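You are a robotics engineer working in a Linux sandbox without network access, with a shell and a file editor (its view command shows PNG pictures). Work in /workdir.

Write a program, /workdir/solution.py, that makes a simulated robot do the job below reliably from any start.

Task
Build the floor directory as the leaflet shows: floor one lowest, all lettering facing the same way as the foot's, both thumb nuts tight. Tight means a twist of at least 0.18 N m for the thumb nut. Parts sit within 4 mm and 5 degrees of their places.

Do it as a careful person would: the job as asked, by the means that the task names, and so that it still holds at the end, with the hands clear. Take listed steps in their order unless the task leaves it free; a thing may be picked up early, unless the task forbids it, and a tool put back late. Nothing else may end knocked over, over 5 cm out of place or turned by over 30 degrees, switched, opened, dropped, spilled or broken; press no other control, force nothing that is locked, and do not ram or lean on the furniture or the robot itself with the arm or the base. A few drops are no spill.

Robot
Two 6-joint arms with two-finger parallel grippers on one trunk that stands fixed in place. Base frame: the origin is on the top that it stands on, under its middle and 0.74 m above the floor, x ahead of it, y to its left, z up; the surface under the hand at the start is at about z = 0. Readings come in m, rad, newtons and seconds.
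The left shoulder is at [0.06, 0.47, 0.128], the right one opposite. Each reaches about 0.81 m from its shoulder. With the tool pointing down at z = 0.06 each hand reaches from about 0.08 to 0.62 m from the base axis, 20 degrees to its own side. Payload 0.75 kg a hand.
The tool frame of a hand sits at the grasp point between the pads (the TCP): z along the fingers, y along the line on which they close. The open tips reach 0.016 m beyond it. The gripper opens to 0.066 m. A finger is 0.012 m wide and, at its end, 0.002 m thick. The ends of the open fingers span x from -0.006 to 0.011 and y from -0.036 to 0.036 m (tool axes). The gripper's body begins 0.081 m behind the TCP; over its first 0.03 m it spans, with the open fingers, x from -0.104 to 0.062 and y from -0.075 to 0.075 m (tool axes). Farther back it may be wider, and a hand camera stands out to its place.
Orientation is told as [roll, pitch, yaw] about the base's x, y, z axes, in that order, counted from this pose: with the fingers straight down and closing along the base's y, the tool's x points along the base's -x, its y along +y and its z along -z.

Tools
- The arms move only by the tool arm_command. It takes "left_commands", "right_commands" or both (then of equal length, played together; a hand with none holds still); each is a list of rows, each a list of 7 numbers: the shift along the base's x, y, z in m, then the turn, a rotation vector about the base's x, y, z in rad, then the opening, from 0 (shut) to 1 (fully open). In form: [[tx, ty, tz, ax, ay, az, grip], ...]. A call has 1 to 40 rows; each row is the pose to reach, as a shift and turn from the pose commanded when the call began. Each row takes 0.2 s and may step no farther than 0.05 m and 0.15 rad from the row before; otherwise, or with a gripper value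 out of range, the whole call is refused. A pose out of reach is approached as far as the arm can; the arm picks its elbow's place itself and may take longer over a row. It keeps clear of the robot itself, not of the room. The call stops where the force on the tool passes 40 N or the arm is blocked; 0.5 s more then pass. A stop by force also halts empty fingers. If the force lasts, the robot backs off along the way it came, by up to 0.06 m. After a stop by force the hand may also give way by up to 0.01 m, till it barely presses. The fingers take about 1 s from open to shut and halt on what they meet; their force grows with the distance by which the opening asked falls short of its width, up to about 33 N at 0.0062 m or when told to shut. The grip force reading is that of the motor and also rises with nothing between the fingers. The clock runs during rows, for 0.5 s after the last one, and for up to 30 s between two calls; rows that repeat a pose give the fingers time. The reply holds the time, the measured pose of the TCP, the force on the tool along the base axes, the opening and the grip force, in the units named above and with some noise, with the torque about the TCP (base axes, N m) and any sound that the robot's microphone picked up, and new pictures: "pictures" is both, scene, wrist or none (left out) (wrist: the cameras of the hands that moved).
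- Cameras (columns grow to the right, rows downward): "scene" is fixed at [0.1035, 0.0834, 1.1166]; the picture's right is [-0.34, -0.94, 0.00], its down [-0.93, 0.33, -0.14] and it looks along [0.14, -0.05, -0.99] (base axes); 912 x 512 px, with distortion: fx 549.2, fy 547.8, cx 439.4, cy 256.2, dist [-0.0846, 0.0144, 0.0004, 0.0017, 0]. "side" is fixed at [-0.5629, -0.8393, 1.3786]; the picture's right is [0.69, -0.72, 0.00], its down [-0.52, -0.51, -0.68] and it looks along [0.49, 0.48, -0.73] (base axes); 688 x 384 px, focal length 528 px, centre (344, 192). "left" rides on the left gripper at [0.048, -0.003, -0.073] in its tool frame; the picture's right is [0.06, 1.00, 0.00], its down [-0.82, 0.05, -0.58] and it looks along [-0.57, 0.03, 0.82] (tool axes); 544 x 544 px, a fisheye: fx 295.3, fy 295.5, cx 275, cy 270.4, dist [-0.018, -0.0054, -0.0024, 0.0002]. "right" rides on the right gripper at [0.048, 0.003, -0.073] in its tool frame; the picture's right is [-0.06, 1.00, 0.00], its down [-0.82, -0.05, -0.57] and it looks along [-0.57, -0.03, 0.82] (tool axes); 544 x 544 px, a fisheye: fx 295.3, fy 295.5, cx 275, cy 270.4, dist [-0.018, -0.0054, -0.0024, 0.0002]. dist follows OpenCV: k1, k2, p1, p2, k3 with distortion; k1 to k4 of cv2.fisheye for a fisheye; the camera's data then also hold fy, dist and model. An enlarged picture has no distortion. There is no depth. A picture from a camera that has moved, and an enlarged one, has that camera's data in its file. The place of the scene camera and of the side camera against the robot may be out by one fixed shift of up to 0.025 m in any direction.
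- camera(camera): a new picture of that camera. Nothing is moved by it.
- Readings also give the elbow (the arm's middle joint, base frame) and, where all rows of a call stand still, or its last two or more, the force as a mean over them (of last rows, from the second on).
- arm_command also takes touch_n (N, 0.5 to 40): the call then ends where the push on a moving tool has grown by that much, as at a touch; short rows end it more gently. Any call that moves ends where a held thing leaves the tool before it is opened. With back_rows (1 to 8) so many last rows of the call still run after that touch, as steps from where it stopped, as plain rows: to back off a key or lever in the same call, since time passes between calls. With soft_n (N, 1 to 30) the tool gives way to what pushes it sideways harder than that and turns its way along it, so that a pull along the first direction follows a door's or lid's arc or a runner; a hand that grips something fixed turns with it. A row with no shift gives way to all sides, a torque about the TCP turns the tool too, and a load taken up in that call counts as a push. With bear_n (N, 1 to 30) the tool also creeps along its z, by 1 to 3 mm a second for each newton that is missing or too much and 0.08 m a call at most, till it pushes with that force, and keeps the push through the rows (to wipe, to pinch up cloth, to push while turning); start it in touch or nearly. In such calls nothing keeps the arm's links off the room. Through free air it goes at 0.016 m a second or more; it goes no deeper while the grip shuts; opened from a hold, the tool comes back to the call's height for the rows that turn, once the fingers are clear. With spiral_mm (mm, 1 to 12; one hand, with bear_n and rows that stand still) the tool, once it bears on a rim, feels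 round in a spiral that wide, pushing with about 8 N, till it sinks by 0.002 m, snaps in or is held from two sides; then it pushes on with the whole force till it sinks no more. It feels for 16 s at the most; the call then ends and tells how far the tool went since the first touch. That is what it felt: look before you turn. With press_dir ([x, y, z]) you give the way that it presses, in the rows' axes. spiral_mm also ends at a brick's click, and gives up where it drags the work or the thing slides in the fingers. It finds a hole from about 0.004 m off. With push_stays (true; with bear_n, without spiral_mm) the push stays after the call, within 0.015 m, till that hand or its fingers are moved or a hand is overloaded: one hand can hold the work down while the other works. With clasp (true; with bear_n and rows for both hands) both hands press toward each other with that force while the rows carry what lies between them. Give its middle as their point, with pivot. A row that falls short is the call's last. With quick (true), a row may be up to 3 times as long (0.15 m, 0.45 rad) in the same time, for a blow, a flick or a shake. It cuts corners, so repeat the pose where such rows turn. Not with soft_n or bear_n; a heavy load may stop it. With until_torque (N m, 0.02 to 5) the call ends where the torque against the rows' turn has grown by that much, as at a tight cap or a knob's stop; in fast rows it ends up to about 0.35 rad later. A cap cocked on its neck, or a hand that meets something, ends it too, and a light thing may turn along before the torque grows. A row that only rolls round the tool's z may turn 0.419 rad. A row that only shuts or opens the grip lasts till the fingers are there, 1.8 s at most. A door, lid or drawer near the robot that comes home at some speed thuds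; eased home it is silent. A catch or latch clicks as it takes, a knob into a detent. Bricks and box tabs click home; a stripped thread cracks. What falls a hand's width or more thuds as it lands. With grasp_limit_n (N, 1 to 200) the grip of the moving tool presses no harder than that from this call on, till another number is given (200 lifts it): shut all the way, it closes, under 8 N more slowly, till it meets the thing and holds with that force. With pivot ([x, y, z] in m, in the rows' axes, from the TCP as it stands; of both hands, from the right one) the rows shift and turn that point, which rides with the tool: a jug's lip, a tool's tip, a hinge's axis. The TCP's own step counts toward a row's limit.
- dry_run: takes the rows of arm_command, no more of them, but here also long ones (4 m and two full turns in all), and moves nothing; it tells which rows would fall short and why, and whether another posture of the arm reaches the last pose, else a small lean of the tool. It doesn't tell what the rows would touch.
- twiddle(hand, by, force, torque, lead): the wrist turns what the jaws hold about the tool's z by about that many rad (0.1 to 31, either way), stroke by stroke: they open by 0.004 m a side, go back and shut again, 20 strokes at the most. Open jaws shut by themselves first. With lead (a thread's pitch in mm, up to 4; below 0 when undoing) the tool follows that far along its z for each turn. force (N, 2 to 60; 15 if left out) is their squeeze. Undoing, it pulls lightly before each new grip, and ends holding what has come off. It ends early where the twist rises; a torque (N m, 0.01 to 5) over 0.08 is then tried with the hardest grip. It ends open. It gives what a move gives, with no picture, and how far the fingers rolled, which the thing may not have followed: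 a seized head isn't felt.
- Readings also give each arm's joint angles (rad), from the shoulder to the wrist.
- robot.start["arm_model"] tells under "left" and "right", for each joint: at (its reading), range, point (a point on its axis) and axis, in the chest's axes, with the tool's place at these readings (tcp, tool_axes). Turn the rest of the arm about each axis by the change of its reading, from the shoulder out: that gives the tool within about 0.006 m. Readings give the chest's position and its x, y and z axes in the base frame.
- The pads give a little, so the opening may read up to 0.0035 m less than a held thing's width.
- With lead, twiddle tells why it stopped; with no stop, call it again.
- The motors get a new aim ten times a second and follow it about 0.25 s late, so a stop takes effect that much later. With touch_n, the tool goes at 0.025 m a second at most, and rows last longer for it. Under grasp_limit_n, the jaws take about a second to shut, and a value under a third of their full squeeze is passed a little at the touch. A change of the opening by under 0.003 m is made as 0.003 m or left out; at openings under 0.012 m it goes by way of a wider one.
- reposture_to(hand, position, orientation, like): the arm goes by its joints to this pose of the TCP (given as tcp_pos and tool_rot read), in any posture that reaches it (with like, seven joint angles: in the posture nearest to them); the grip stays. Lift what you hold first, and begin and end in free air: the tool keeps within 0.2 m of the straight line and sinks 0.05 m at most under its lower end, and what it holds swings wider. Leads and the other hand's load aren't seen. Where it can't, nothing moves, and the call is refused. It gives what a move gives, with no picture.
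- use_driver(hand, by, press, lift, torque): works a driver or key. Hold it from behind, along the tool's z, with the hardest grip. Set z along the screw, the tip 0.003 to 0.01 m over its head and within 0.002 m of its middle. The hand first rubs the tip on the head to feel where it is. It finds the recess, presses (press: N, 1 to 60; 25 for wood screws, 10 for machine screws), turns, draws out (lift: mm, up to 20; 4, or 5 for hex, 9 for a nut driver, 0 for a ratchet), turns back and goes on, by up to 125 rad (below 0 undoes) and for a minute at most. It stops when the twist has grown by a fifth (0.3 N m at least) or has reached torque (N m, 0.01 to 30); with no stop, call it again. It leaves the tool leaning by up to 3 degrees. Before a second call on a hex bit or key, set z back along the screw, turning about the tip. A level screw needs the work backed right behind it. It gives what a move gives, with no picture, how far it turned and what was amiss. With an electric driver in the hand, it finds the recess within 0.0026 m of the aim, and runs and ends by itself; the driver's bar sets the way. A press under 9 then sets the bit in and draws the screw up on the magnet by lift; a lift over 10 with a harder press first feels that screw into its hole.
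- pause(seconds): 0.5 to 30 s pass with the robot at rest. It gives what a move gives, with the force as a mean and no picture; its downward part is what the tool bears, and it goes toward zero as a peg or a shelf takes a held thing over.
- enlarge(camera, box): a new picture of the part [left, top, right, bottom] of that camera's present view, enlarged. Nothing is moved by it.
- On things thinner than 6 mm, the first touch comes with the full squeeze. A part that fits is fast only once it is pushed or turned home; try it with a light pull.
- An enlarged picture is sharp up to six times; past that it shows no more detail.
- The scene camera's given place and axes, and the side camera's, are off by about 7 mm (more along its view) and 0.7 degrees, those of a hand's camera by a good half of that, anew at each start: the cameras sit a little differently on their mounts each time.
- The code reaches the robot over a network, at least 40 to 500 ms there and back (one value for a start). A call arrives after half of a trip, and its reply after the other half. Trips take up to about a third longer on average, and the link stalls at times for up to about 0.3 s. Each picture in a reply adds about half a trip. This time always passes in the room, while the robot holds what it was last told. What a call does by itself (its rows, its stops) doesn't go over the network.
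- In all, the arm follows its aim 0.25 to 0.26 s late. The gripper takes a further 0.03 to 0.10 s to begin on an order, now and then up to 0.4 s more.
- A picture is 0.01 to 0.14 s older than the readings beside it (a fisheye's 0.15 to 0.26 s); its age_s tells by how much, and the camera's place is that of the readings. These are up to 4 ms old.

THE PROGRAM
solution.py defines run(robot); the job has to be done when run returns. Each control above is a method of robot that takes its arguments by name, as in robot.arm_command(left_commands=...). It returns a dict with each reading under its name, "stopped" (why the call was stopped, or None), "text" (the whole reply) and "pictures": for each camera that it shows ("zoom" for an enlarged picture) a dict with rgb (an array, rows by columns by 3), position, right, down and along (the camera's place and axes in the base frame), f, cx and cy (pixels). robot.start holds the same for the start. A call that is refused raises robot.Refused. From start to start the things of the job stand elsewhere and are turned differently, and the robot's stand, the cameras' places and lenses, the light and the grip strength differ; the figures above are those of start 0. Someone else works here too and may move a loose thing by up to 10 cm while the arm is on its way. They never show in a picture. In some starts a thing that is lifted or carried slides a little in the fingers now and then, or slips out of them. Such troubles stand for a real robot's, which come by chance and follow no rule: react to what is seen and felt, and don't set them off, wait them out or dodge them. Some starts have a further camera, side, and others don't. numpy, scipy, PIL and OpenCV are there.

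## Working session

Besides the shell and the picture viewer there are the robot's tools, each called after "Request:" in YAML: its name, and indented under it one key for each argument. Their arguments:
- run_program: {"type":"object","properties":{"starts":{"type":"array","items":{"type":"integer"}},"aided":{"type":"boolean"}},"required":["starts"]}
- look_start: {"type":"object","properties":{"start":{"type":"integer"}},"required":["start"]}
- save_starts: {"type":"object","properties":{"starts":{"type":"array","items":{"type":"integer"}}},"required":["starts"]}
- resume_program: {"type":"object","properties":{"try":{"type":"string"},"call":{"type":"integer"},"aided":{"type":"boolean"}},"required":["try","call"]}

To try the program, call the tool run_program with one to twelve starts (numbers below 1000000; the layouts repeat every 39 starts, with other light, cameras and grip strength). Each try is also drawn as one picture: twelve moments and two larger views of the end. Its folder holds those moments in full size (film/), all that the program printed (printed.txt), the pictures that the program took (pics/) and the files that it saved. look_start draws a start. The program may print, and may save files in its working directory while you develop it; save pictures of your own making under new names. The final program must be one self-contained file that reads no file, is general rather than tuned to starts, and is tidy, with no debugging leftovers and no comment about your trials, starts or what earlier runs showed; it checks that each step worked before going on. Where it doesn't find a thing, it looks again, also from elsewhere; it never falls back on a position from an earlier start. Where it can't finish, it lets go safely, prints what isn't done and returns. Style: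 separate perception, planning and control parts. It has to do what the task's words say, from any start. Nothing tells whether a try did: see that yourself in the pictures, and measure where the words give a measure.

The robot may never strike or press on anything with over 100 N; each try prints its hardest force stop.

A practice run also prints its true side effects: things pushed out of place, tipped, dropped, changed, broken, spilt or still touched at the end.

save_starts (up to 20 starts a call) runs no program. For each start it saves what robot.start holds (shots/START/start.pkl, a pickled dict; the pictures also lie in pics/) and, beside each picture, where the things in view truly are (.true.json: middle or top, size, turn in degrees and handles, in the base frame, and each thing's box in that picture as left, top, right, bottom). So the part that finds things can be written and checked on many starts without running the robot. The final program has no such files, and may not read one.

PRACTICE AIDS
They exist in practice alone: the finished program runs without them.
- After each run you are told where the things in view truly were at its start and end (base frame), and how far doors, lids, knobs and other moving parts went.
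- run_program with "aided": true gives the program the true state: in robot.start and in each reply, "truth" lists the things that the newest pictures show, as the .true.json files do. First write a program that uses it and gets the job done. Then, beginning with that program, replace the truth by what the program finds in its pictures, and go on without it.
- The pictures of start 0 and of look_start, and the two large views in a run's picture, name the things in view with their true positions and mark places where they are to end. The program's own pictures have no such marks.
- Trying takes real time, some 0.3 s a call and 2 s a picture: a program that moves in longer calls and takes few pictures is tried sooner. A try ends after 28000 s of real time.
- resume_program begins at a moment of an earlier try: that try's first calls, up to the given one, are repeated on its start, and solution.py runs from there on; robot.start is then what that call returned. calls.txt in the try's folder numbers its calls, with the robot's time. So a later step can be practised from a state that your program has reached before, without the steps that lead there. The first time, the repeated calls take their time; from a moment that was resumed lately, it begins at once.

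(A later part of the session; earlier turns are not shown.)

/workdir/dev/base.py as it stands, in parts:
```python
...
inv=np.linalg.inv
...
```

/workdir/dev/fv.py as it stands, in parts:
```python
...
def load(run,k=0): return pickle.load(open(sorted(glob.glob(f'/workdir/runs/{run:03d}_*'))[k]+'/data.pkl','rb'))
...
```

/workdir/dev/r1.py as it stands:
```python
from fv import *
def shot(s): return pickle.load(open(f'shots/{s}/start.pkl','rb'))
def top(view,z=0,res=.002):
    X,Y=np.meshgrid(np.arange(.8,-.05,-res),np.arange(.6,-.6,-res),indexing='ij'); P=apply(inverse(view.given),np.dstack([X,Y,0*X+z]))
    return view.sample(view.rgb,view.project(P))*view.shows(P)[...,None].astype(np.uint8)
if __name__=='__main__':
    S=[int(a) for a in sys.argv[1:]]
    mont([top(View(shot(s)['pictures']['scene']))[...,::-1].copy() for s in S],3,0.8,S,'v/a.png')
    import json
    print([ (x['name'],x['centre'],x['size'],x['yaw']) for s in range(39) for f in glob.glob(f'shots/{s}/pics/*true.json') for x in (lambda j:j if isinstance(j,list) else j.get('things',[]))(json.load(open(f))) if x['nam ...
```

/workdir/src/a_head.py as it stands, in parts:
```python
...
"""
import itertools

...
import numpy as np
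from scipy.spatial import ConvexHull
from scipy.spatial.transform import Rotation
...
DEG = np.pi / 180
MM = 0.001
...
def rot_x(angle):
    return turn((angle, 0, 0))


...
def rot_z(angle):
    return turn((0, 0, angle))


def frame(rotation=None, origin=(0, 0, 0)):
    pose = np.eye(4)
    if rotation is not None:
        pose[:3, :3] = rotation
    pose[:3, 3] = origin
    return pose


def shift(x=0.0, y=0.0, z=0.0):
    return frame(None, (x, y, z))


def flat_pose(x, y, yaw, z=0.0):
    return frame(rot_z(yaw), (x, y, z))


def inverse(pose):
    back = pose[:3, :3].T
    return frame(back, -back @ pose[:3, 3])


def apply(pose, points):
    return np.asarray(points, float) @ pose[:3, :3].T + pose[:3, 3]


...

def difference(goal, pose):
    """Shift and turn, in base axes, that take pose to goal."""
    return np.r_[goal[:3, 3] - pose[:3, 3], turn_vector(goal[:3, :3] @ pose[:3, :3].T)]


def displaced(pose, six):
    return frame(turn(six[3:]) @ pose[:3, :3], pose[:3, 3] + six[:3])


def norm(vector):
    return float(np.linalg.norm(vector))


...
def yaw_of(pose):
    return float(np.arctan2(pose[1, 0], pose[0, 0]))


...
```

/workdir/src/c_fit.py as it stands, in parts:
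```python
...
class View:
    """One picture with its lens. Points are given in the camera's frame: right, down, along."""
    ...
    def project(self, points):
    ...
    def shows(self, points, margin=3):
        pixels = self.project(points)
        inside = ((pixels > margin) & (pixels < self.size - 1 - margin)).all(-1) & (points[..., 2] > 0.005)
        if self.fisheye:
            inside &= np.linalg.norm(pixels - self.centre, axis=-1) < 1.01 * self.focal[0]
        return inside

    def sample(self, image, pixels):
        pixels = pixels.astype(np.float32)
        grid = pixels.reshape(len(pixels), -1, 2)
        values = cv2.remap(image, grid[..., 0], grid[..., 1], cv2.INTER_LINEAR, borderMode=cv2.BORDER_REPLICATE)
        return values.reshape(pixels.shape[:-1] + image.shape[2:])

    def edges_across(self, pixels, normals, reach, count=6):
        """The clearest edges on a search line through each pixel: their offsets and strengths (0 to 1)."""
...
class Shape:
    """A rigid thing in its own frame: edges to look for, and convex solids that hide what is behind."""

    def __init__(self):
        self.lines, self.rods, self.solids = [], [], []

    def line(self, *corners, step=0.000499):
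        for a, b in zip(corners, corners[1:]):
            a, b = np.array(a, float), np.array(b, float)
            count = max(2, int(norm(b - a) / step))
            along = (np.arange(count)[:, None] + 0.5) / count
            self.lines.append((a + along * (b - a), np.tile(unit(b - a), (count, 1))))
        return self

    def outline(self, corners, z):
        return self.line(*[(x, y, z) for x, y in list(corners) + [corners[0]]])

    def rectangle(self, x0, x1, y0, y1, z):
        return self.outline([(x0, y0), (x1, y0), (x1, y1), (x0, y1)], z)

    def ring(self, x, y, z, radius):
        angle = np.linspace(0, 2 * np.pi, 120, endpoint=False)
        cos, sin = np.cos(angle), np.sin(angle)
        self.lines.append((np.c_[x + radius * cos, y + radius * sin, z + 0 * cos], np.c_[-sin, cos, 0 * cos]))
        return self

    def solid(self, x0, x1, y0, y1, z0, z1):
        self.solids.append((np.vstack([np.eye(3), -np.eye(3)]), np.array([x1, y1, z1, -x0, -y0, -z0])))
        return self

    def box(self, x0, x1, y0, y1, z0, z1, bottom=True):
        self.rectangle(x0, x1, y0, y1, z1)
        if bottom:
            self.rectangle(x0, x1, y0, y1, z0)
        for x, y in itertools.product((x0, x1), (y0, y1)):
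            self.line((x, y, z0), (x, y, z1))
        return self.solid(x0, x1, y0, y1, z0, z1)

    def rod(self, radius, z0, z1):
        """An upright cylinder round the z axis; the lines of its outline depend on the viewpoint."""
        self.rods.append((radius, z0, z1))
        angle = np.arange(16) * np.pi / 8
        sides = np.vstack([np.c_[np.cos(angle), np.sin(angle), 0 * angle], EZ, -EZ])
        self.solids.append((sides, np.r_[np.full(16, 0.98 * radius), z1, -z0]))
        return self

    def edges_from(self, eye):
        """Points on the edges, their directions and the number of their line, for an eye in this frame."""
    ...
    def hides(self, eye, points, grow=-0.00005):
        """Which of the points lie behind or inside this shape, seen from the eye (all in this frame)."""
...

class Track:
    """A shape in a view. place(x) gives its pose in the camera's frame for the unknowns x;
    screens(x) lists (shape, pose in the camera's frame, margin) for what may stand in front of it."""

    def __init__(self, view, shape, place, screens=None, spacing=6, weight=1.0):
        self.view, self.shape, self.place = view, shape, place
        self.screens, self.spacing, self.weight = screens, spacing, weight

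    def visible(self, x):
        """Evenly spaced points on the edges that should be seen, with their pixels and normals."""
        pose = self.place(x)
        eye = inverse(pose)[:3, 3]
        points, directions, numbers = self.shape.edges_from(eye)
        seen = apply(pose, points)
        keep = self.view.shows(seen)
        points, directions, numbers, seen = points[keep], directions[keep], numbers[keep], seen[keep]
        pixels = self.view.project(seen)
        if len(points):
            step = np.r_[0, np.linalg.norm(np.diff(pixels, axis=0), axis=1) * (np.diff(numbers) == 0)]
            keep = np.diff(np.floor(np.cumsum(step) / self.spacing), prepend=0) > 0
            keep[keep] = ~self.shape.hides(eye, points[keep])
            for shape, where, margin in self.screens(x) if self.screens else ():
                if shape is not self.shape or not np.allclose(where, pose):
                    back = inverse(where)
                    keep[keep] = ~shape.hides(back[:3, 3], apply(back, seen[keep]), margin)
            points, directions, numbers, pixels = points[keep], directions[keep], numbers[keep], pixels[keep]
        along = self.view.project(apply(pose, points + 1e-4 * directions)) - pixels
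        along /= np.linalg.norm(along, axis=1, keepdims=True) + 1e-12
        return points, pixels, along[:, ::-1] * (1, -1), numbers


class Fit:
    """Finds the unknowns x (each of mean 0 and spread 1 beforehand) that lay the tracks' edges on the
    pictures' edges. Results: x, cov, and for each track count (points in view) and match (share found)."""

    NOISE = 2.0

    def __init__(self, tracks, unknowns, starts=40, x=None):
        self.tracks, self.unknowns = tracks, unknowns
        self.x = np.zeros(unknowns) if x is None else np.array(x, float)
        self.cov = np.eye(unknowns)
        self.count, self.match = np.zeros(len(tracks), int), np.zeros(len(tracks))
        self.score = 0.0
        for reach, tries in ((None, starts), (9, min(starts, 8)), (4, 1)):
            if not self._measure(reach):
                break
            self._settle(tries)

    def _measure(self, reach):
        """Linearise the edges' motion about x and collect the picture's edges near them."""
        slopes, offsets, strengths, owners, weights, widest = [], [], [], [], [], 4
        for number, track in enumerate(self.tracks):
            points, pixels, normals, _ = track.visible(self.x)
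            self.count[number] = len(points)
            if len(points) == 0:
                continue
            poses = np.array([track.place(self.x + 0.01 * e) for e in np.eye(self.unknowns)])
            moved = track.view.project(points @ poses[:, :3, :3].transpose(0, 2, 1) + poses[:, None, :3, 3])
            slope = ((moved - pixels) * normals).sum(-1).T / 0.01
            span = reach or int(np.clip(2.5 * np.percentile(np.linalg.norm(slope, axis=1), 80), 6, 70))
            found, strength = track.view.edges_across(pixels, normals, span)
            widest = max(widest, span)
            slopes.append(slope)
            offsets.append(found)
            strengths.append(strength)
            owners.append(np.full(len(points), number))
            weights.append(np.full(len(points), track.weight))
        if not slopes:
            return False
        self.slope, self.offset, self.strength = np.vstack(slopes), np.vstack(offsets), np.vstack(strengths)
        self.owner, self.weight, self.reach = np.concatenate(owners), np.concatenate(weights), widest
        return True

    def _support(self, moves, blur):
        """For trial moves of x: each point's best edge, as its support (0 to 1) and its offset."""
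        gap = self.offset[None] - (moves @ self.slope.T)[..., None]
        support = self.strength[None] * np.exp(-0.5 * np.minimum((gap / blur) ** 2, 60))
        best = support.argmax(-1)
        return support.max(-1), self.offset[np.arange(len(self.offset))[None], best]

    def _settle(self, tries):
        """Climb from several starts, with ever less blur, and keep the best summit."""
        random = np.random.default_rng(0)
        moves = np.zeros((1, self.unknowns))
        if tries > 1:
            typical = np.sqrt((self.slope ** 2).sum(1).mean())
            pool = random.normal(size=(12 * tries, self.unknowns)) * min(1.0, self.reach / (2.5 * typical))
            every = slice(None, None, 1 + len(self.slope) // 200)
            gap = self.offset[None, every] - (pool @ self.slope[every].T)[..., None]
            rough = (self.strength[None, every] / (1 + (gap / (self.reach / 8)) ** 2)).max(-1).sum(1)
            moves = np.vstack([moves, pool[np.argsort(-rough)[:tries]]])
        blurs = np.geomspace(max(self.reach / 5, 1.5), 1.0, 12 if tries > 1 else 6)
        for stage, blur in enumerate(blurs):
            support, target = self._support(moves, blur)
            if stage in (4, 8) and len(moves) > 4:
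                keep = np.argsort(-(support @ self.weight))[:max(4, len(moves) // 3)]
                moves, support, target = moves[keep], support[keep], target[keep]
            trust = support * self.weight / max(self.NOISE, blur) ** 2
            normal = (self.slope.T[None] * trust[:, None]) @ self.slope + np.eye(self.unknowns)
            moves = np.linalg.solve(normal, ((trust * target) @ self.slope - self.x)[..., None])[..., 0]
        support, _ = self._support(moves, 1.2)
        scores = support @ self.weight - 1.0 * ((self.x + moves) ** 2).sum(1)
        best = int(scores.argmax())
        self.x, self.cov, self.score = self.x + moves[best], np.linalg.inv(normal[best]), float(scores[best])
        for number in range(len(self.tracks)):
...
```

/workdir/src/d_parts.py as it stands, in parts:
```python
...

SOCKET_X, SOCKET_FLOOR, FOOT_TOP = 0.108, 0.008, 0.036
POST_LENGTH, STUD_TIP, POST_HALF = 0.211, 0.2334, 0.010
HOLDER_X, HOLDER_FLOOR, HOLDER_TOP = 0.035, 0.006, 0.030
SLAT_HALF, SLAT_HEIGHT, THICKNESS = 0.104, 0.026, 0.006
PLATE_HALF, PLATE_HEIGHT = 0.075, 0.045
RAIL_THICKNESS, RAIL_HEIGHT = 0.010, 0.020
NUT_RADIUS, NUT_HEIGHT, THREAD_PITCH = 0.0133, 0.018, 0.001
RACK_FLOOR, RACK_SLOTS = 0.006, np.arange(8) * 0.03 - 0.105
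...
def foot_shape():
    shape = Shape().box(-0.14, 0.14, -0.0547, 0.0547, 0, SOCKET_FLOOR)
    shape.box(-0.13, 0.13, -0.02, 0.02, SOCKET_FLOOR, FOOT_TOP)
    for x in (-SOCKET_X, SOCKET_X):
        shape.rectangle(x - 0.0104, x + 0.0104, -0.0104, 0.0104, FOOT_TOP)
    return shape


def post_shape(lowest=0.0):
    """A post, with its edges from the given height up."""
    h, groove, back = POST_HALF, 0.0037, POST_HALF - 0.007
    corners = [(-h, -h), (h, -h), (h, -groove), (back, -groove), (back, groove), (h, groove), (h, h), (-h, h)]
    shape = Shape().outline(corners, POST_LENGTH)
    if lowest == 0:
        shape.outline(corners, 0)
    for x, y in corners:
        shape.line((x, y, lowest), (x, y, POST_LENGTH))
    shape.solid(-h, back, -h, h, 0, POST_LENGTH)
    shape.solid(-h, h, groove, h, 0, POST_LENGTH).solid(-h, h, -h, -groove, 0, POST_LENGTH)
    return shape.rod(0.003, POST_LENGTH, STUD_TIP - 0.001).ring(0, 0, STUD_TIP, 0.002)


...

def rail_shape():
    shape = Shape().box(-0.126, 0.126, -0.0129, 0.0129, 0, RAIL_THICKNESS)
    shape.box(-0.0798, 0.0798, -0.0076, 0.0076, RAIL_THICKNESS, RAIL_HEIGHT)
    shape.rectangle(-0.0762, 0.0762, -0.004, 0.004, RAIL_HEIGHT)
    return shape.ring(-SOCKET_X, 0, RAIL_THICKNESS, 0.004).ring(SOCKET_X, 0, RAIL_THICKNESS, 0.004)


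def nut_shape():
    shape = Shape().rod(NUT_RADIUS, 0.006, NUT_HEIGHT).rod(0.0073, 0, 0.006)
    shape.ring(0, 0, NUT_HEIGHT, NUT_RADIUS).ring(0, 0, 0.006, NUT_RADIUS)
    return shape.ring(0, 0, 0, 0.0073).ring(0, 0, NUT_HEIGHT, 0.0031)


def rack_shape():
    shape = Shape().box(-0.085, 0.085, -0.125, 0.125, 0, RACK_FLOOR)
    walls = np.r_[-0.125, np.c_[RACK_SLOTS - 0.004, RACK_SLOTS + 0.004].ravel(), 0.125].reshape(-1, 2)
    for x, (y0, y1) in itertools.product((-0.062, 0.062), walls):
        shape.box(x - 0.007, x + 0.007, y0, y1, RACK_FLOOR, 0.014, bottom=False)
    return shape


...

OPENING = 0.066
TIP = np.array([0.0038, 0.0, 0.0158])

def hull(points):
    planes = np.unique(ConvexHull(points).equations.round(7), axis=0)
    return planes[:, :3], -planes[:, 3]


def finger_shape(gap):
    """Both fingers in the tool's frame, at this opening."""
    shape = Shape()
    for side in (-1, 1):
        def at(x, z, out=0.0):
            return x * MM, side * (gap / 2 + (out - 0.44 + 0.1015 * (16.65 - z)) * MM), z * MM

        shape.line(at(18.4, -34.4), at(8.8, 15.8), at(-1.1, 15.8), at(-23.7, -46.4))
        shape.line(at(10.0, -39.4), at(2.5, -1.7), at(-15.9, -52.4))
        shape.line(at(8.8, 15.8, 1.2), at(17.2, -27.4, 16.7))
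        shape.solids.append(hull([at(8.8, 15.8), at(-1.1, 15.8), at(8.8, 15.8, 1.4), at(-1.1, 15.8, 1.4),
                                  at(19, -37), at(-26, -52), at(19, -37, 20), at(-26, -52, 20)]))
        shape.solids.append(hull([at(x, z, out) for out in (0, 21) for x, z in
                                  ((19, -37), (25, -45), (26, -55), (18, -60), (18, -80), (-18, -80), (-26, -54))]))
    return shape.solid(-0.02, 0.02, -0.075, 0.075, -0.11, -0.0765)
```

```bash
cd /workdir && python3 - <<'E'
import re
s=open('src/a_head.py').read()
s=s.replace('''def difference(goal, pose):''','''def adjoint(pose):
    """Takes a small move in this frame to the same move in the outer frame, about that frame's origin."""
    rotation = pose[:3, :3]
    return np.block([[rotation, np.cross(pose[:3, 3], rotation.T).T], [np.zeros((3, 3)), rotation]])


def difference(goal, pose):''')
s=s.replace('''def norm(vector):''','''def between(start, goal, share):
    return displaced(start, share * difference(goal, start))


def raised(pose, height):
    return shift(z=height) @ pose


def spread(shift_mm, turn_degrees):
    """Six standard deviations, in m and rad; each argument is one number or three."""
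    return np.r_[np.ones(3) * shift_mm * MM, np.ones(3) * turn_degrees * DEG]


def norm(vector):''')
s=s.replace('from scipy.spatial import ConvexHull','from scipy.optimize import linear_sum_assignment\nfrom scipy.spatial import ConvexHull')
open('src/a_head.py','w').write(s)

s=open('src/c_fit.py').read()
s=s.replace('''        self.lines, self.rods, self.solids = [], [], []
''','''        self.lines, self.rods, self.solids, self.blocks = [], [], [], []
''')
s=s.replace('''"""A rigid thing in its own frame: edges to look for, and convex solids that hide what is behind."""''','''"""A rigid thing in its own frame: edges to look for, convex solids that hide what is behind them,
    and blocks (pose and half sizes) that the arms keep clear of."""''')
s=s.replace('''    def box(self, x0, x1, y0, y1, z0, z1, bottom=True):''','''    def block(self, x0, x1, y0, y1, z0, z1, pose=np.eye(4)):
        low, high = np.array([x0, y0, z0]), np.array([x1, y1, z1])
        self.blocks.append((pose @ shift(*(low + high) / 2), (high - low) / 2))
        return self

    def box(self, x0, x1, y0, y1, z0, z1, bottom=True):''')
a=s.index('class Track:'); b=s.index('class Fit:')
s=s[:a]+'''class Track:
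    """A shape in a view. place(x) gives its pose in the camera's frame for the unknowns x;
    hidden(points, x) tells which points of that frame lie behind other things."""

    def __init__(self, view, shape, place, hidden=None, spacing=6):
        self.view, self.shape, self.place, self.hidden, self.spacing = view, shape, place, hidden, spacing

    def visible(self, x):
        """Evenly spaced points on the edges that should be seen, with their pixels and normals."""
        pose = self.place(x)
        eye = inverse(pose)[:3, 3]
        points, directions, numbers = self.shape.edges_from(eye)
        seen = apply(pose, points)
        keep = self.view.shows(seen)
        points, directions, numbers, seen = points[keep], directions[keep], numbers[keep], seen[keep]
        pixels = self.view.project(seen)
        if len(points):
            step = np.r_[0, np.linalg.norm(np.diff(pixels, axis=0), axis=1) * (np.diff(numbers) == 0)]
            keep = np.diff(np.floor(np.cumsum(step) / self.spacing), prepend=0) > 0
            keep[keep] = ~self.shape.hides(eye, points[keep])
            if self.hidden and keep.any():
                keep[keep] = ~self.hidden(seen[keep], x)
            points, directions, pixels = points[keep], directions[keep], pixels[keep]
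        along = self.view.project(apply(pose, points + 1e-4 * directions)) - pixels
        along /= np.linalg.norm(along, axis=1, keepdims=True) + 1e-12
        return points, pixels, along[:, ::-1] * (1, -1)


'''+s[b:]
a=s.index('class Fit:')
s=s[:a]+'''class Fit:
    """Finds the six unknowns x (each of mean 0 and spread 1 beforehand) that lay the tracks' edges on
    the picture's edges. Results: x, cov, count (points in view), match (share of them found), score."""

    NOISE = 2.0

    def __init__(self, tracks, starts=30):
        self.tracks, self.x, self.cov = tracks, np.zeros(6), np.eye(6)
        self.count, self.match, self.score = 0, 0.0, 0.0
        for reach, tries in ((None, starts), (9, min(starts, 8)), (4, 1)):
            if not self._measure(reach):
                self.count, self.match, self.score = 0, 0.0, 0.0
                break
            self._settle(tries)

    def _measure(self, reach):
        """Linearise the edges' motion about x and collect the picture's edges near them."""
        slopes, places, across = [], [], []
        for track in self.tracks:
            points, pixels, normals = track.visible(self.x)
            poses = np.array([track.place(self.x + 0.01 * e) for e in np.eye(6)])
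            moved = track.view.project(points @ poses[:, :3, :3].transpose(0, 2, 1) + poses[:, None, :3, 3])
            slopes.append(((moved - pixels) * normals).sum(-1).T / 0.01)
            places.append(pixels)
            across.append(normals)
        self.slope = np.vstack(slopes)
        self.count = len(self.slope)
        if self.count < 6:
            return False
        self.reach = reach or int(np.clip(3 * np.percentile(np.linalg.norm(self.slope, axis=1), 80), 6, 80))
        self.offset, self.strength = self.tracks[0].view.edges_across(np.vstack(places), np.vstack(across), self.reach)
        return True

    def _support(self, moves, blur):
        """For trial moves of x: each point's best edge, as its support (0 to 1) and its offset."""
        gap = self.offset[None] - (moves @ self.slope.T)[..., None]
        support = self.strength[None] * np.exp(-0.5 * np.minimum((gap / blur) ** 2, 60))
        best = support.argmax(-1)
        return support.max(-1), self.offset[np.arange(self.count)[None], best]

    def _settle(self, tries):
        """Climb from several starts, with ever less blur, and keep the best summit."""
        moves = np.zeros((1, 6))
        if tries > 1:
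            typical = np.sqrt((self.slope ** 2).sum(1).mean())
            pool = np.random.default_rng(0).normal(size=(16 * tries, 6)) * min(1.2, self.reach / (2.5 * typical))
            every = slice(None, None, 1 + self.count // 200)
            gap = self.offset[None, every] - (pool @ self.slope[every].T)[..., None]
            rough = (self.strength[None, every] / (1 + (gap / (self.reach / 8)) ** 2)).max(-1).sum(1)
            moves = np.vstack([moves, pool[np.argsort(-rough)[:tries]]])
        for stage, blur in enumerate(np.geomspace(max(self.reach / 5, 1.5), 1.0, 12 if tries > 1 else 6)):
            support, target = self._support(moves, blur)
            if stage in (4, 8) and len(moves) > 4:
                keep = np.argsort(-support.sum(1))[:max(4, len(moves) // 3)]
                moves, support, target = moves[keep], support[keep], target[keep]
            trust = support / max(self.NOISE, blur) ** 2
            normal = (self.slope.T[None] * trust[:, None]) @ self.slope + np.eye(6)
            moves = np.linalg.solve(normal, ((trust * target) @ self.slope - self.x)[..., None])[..., 0]
        support, _ = self._support(moves, 1.2)
        scores = support.sum(1) - ((self.x + moves) ** 2).sum(1)
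        best = int(scores.argmax())
        self.x, self.cov, self.score = self.x + moves[best], np.linalg.inv(normal[best]), float(scores[best])
        self.match = float((support[best] > 0.2).mean())


'''
open('src/c_fit.py','w').write(s)

s=open('src/d_parts.py').read()
s=s.replace('''        shape.rectangle(x - 0.0104, x + 0.0104, -0.0104, 0.0104, FOOT_TOP)
    return shape
''','''        shape.rectangle(x - SOCKET_HALF, x + SOCKET_HALF, -SOCKET_HALF, SOCKET_HALF, FOOT_TOP)
    return shape.block(-0.14, 0.14, -0.055, 0.055, 0, SOCKET_FLOOR).block(-0.13, 0.13, -0.02, 0.02, 0, FOOT_TOP)
''')
s=s.replace('SOCKET_X, SOCKET_FLOOR, FOOT_TOP = 0.108, 0.008, 0.036','SOCKET_X, SOCKET_HALF, SOCKET_FLOOR, FOOT_TOP = 0.108, 0.0104, 0.008, 0.036')
s=s.replace('POST_LENGTH, STUD_TIP, POST_HALF = 0.211, 0.2334, 0.010','POST_LENGTH, STUD_TIP, POST_HALF, GROOVE_HALF = 0.211, 0.2334, 0.010, 0.0037')
a=s.index('def post_shape'); b=s.index('def rail_shape')
s=s[:a]+'''def post_shape():
    h, groove, back = POST_HALF, GROOVE_HALF, POST_HALF - 0.007
    corners = [(-h, -h), (h, -h), (h, -groove), (back, -groove), (back, groove), (h, groove), (h, h), (-h, h)]
    shape = Shape().outline(corners, POST_LENGTH).outline(corners, 0)
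    for x, y in corners:
        shape.line((x, y, 0), (x, y, POST_LENGTH))
    shape.solid(-h, back, -h, h, 0, POST_LENGTH)
    shape.solid(-h, h, groove, h, 0, POST_LENGTH).solid(-h, h, -h, -groove, 0, POST_LENGTH)
    shape.block(-h, h, -h, h, 0, POST_LENGTH).block(-0.003, 0.003, -0.003, 0.003, POST_LENGTH, STUD_TIP)
    return shape.rod(0.003, POST_LENGTH, STUD_TIP - 0.001).ring(0, 0, STUD_TIP, 0.002)


def board_shape(half, height):
    shape = Shape().box(-half + 0.0002, half - 0.0002, -0.00285, 0.00285, 0.0001, height - 0.0001)
    return shape.block(-half, half, -THICKNESS / 2, THICKNESS / 2, 0, height)


'''+s[b:]
s=s.replace('''    shape.rectangle(-0.0762, 0.0762, -0.004, 0.004, RAIL_HEIGHT)
''','''    shape.rectangle(-0.0762, 0.0762, -0.004, 0.004, RAIL_HEIGHT).block(-0.126, 0.126, -0.013, 0.013, 0, RAIL_HEIGHT)
''')
s=s.replace('''    return shape.ring(0, 0, 0, 0.0073).ring(0, 0, NUT_HEIGHT, 0.0031)''','''    shape.block(-0.0125, 0.0125, -0.0125, 0.0125, 0, NUT_HEIGHT)
    return shape.ring(0, 0, 0, 0.0073).ring(0, 0, NUT_HEIGHT, 0.0031)''')
a=s.index('''    return shape


FOOT, POST'''); b=s.index('OPENING = 0.066')
s=s[:a]+'''    return shape.block(-0.085, 0.085, -0.125, 0.125, 0, 0.014)


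def leaflet_shape():
    """A tent card."""
    half, depth, height = 0.21, 0.0965, 0.265
    shape = Shape().line((-half, -depth, 0), (half, -depth, 0), (half, 0, height), (-half, 0, height), (-half, -depth, 0))
    shape.solids.append(hull([(x, y, z) for x in (-half, half) for y, z in ((-depth, 0), (0, height), (depth, 0))]))
    for side in (-1, 1):
        slope = frame(rot_x(side * np.arctan2(depth, height)), (0, side * depth, 0))
        shape.block(-half, half, -0.002, 0.002, 0, np.hypot(depth, height), slope)
    return shape


def hull(points):
    planes = np.unique(ConvexHull(points).equations.round(7), axis=0)
    return planes[:, :3], -planes[:, 3]


FOOT, POST, RAIL, NUT = foot_shape(), post_shape(), rail_shape(), nut_shape()
SLAT, PLATE = board_shape(SLAT_HALF, SLAT_HEIGHT), board_shape(PLATE_HALF, PLATE_HEIGHT)
RACK, LEAFLET = rack_shape(), leaflet_shape()
HOLDER = Shape().box(-0.07, 0.07, -0.035, 0.035, 0, HOLDER_TOP).block(-0.07, 0.07, -0.035, 0.035, 0, HOLDER_TOP)

'''+s[b:]
a=s.index('def hull(points)',s.index('OPENING = 0.066')); b=s.index('def finger_shape')
s=s[:a]+s[b:]
s=s.replace('def finger_shape(gap):','@functools.lru_cache(maxsize=64)\ndef finger_shape(gap):')
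s=s.rstrip()+'''


# Balls (x, y, z, radius) that enclose the hand, in the tool's frame; a finger's y counts from its inner face.
FINGER_BALLS = MM * np.array([(4, 1, 11, 5.5), (3.5, 3, 2, 8), (2, 7, -12, 12), (0, 11, -30, 17), (-2, 15, -52, 23)])
HAND_BALLS = MM * np.array(
    [(0, y, -94, 23) for y in (-55, -28, 0, 28, 55)] + [(0, 0, -125, 34), (0, 0, -160, 34), (0, 0, -200, 42)]
    + [(-50, 0, -115, 26), (-88, -8, -113, 28), (-88, 8, -113, 28), (48, 0, -80, 17), (40, 0, -100, 22)])
FINGERS = 2 * len(FINGER_BALLS)


def hand_balls(gap):
    finger = FINGER_BALLS + (0, gap / 2, 0, 0)
    return np.vstack([finger, finger * (1, -1, 1, 1), HAND_BALLS])


def moved_balls(pose, balls):
    return np.c_[apply(pose, balls[:, :3]), balls[:, 3]]


def link_balls(points):
    """Balls round the forearm (six) and the upper arm (five), from the points on the joints' axes."""
    shoulder, elbow, wrist = points[1:4]
    fore, upper = np.linspace(0.87, 0.12, 6)[:, None], np.linspace(1, 0, 5)[:, None]
    return np.c_[np.vstack([elbow + fore * (wrist - elbow), shoulder + upper * (elbow - shoulder)]),
                 MM * np.array([36, 30, 34, 36, 44, 52, 58, 56, 48, 48, 66])]


def balls_hide(balls, eye, points):
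    rays, towards = points - eye, balls[:, :3] - eye
    share = np.clip(towards @ rays.T / (rays ** 2).sum(1), 0, 1)
    return (np.linalg.norm(towards[:, None] - share[..., None] * rays, axis=-1) < balls[:, 3:]).any(0)


'''
open('src/d_parts.py','w').write(s)
s=open('src/a_head.py').read().replace('import itertools','import functools\nimport itertools'); open('src/a_head.py','w').write(s)
E
cat > src/e_search.py <<'E'
# ======================================================================================================
# Perception: searching the table
# ======================================================================================================

class TopView:
    """A picture redrawn as seen from straight above, in which shapes that rest on the table are sought."""

    CELL, CORNER, SIZE = 0.0025, np.array([-0.08, -0.64]), (340, 512)

    def __init__(self, view, camera):
        self.view, self.back, self.eye = view, inverse(camera), camera[:3, 3]
        self.grid = self.CORNER + self.CELL * np.stack(np.indices(self.SIZE), -1)
        self.levels = {}
        self.logs = cv2.GaussianBlur(np.log(view.rgb.astype(np.float32) + 8), (0, 0), 0.7)
        colours, shown = self.redrawn(self.logs, 0.0)
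        middle = shown & (np.abs(self.grid - (0.3, 0)) < (0.25, 0.42)).all(-1)
        self.table = np.median(colours[middle], 0) if middle.any() else np.zeros(3)

    def redrawn(self, image, height):
        points = apply(self.back, np.dstack([self.grid, np.full(self.SIZE, height)]))
        return self.view.sample(image, self.view.project(points)), self.view.shows(points)

    def edges(self, height):
        """Edge strength (0 to 1) times cosine and sine of twice, and of four times, the edge's direction."""
        level = round(height / 0.004)
        if level not in self.levels:
            image, shown = self.redrawn(self.logs, level * 0.004)
            across_y, across_x = cv2.Sobel(image, -1, 1, 0) / 8, cv2.Sobel(image, -1, 0, 1) / 8
            parts = [(across_y ** 2 - across_x ** 2).sum(-1), -2 * (across_x * across_y).sum(-1)]
            twice = (cv2.GaussianBlur(parts[0], (0, 0), 0.9) + 1j * cv2.GaussianBlur(parts[1], (0, 0), 0.9)) * shown
            size = np.abs(twice) + 1e-12
            strength = np.sqrt(size) / (np.sqrt(size) + 0.03)
            maps = [strength * (twice / size) ** n for n in (1, 2)]
            self.levels[level] = np.array([part for m in maps for part in (m.real, m.imag)], np.float32)
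        return self.levels[level]

    def colours(self, points):
        """Lightness and warmth against the table's, at points of the base frame."""
        logs = self.view.sample(self.logs, self.view.project(apply(self.back, points))) - self.table
        return np.stack([logs.mean(-1), logs[..., 0] - logs[..., 2]], -1)

    def candidates(self, shape, rest, yaws, allowed, count):
        """The likeliest poses of a shape that rests on the table as rest says, where allowed(grid) holds."""
        eye = apply(inverse(rest), (0, 0, 5.0))
        points, directions, _ = shape.edges_from(eye)
        keep = ~shape.hides(eye, points)
        points, directions = apply(rest, points[keep]), directions[keep] @ rest[:3, :3].T
        level = np.abs(directions[:, 2]) < 0.1
        every = slice(None, None, max(1, level.sum() // 70))
        points, directions = points[level][every], directions[level][every]
        best, best_yaw = np.full(self.SIZE, -1.0, np.float32), np.zeros(self.SIZE)
        for yaw in yaws:
            total = np.zeros(self.SIZE, np.float32)
            for point, direction in zip(points @ rot_z(yaw).T, directions):
                angle = np.arctan2(direction[1], direction[0]) + yaw
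                weights = np.float32([np.cos(2 * angle), np.sin(2 * angle), np.cos(4 * angle) / 2, np.sin(4 * angle) / 2])
                fits = np.tensordot(weights, self.edges(point[2]), 1)
                total += np.roll(fits, -np.round(point[:2] / self.CELL).astype(int), (0, 1))
            better = total > best
            best[better], best_yaw[better] = total[better], yaw
        best[~allowed(self.grid)] = -1
        poses = []
        while len(poses) < count and best.max() > 0:
            cell = np.unravel_index(best.argmax(), self.SIZE)
            poses.append(flat_pose(*self.grid[cell], best_yaw[cell]) @ rest)
            best[np.linalg.norm(self.grid - self.grid[cell], axis=-1) < 0.012] = -1
        return poses


E
cat > dev/r3.py <<'E'
from r1 import *
import time
L=pickle.load(open('layouts.pkl','rb'))
def loaded_rack():
    S=Shape(); S.lines=list(RACK.lines[:8]); S.solids=RACK.solids[:1]
    for y in RACK_SLOTS[1:-1]: S.box(-.104,.104,y-.003,y+.003,.006,.032,False)
    return S
LR=loaded_rack()
for s in range(0,39,2):
    v=View(shot(s)['pictures']['scene']); tv=TopView(v,v.given); out=f'{s} '; t=time.time()
    for name,S,yaws in (('sign foot',FOOT,np.arange(0,180,3)),('slat holder',LR,np.arange(0,180,3)),('post holder',HOLDER,np.arange(0,180,5)),('top rail',RAIL,np.arange(0,180,3)),('thumb nut',NUT,[0]),('leaflet',LEAFLET,np.arange(-130,-50,2))):
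        C=tv.candidates(S,np.eye(4),np.array(yaws)*DEG,lambda g:np.ones(g.shape[:2],bool),30)
        for x in L[s]:
            if x['name']==name:
                k=[i for i,c in enumerate(C) if norm(c[:2,3]-x['centre'][:2])<.03 and (S is NUT or abs(np.sin(yaw_of(c)-x['yaw']*DEG))<.15)]
                out+=f'{name[:6]}:{k[0] if k else "-"} '
    print(out,round(time.time()-t,1))
E
python3 dev/r3.py
```

```text
0 sign f:0 slat h:0 post h:8 top ra:0 thumb :1 thumb :0  6.4
2 sign f:0 slat h:0 post h:- top ra:0 thumb :0 thumb :1  7.2
4 sign f:2 slat h:0 post h:- top ra:0 thumb :1 thumb :0  8.0
6 sign f:2 slat h:2 post h:- top ra:- thumb :- thumb :-  8.3
8 slat h:0 post h:3 top ra:0 thumb :1 thumb :0 leafle:-  7.5
10 sign f:0 slat h:0 top ra:- thumb :1 thumb :0 leafle:-  8.1
12 sign f:0 slat h:0 post h:2 top ra:4 thumb :0 thumb :1  7.6
14 sign f:4 slat h:1 post h:- top ra:13 thumb :- thumb :-  7.3
16 sign f:0 slat h:3 top ra:- thumb :3 thumb :0 leafle:28  7.3
18 sign f:0 slat h:0 top ra:0 thumb :1 thumb :0 leafle:24  6.6
20 sign f:0 slat h:0 post h:- top ra:- thumb :0 thumb :1  7.0
22 sign f:0 slat h:0 top ra:2 thumb :0 thumb :2 leafle:-  6.8
24 sign f:0 post h:- top ra:- thumb :2 thumb :0 leafle:-  7.3
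26 sign f:0 slat h:1 top ra:13 thumb :0 thumb :- leafle:-  6.8
28 sign f:0 slat h:0 post h:- top ra:- thumb :0 thumb :1  6.1
30 sign f:0 slat h:0 post h:13 top ra:4 thumb :- thumb :0  5.8
32 sign f:0 slat h:0 post h:- top ra:0 thumb :1 thumb :0  6.1
34 sign f:0 slat h:1 post h:1 top ra:- thumb :1 thumb :0  6.1
36 sign f:0 slat h:0 post h:3 top ra:- thumb :0 thumb :1  6.1
38 sign f:0 slat h:0 top ra:- thumb :1 thumb :0 leafle:-  6.1
```

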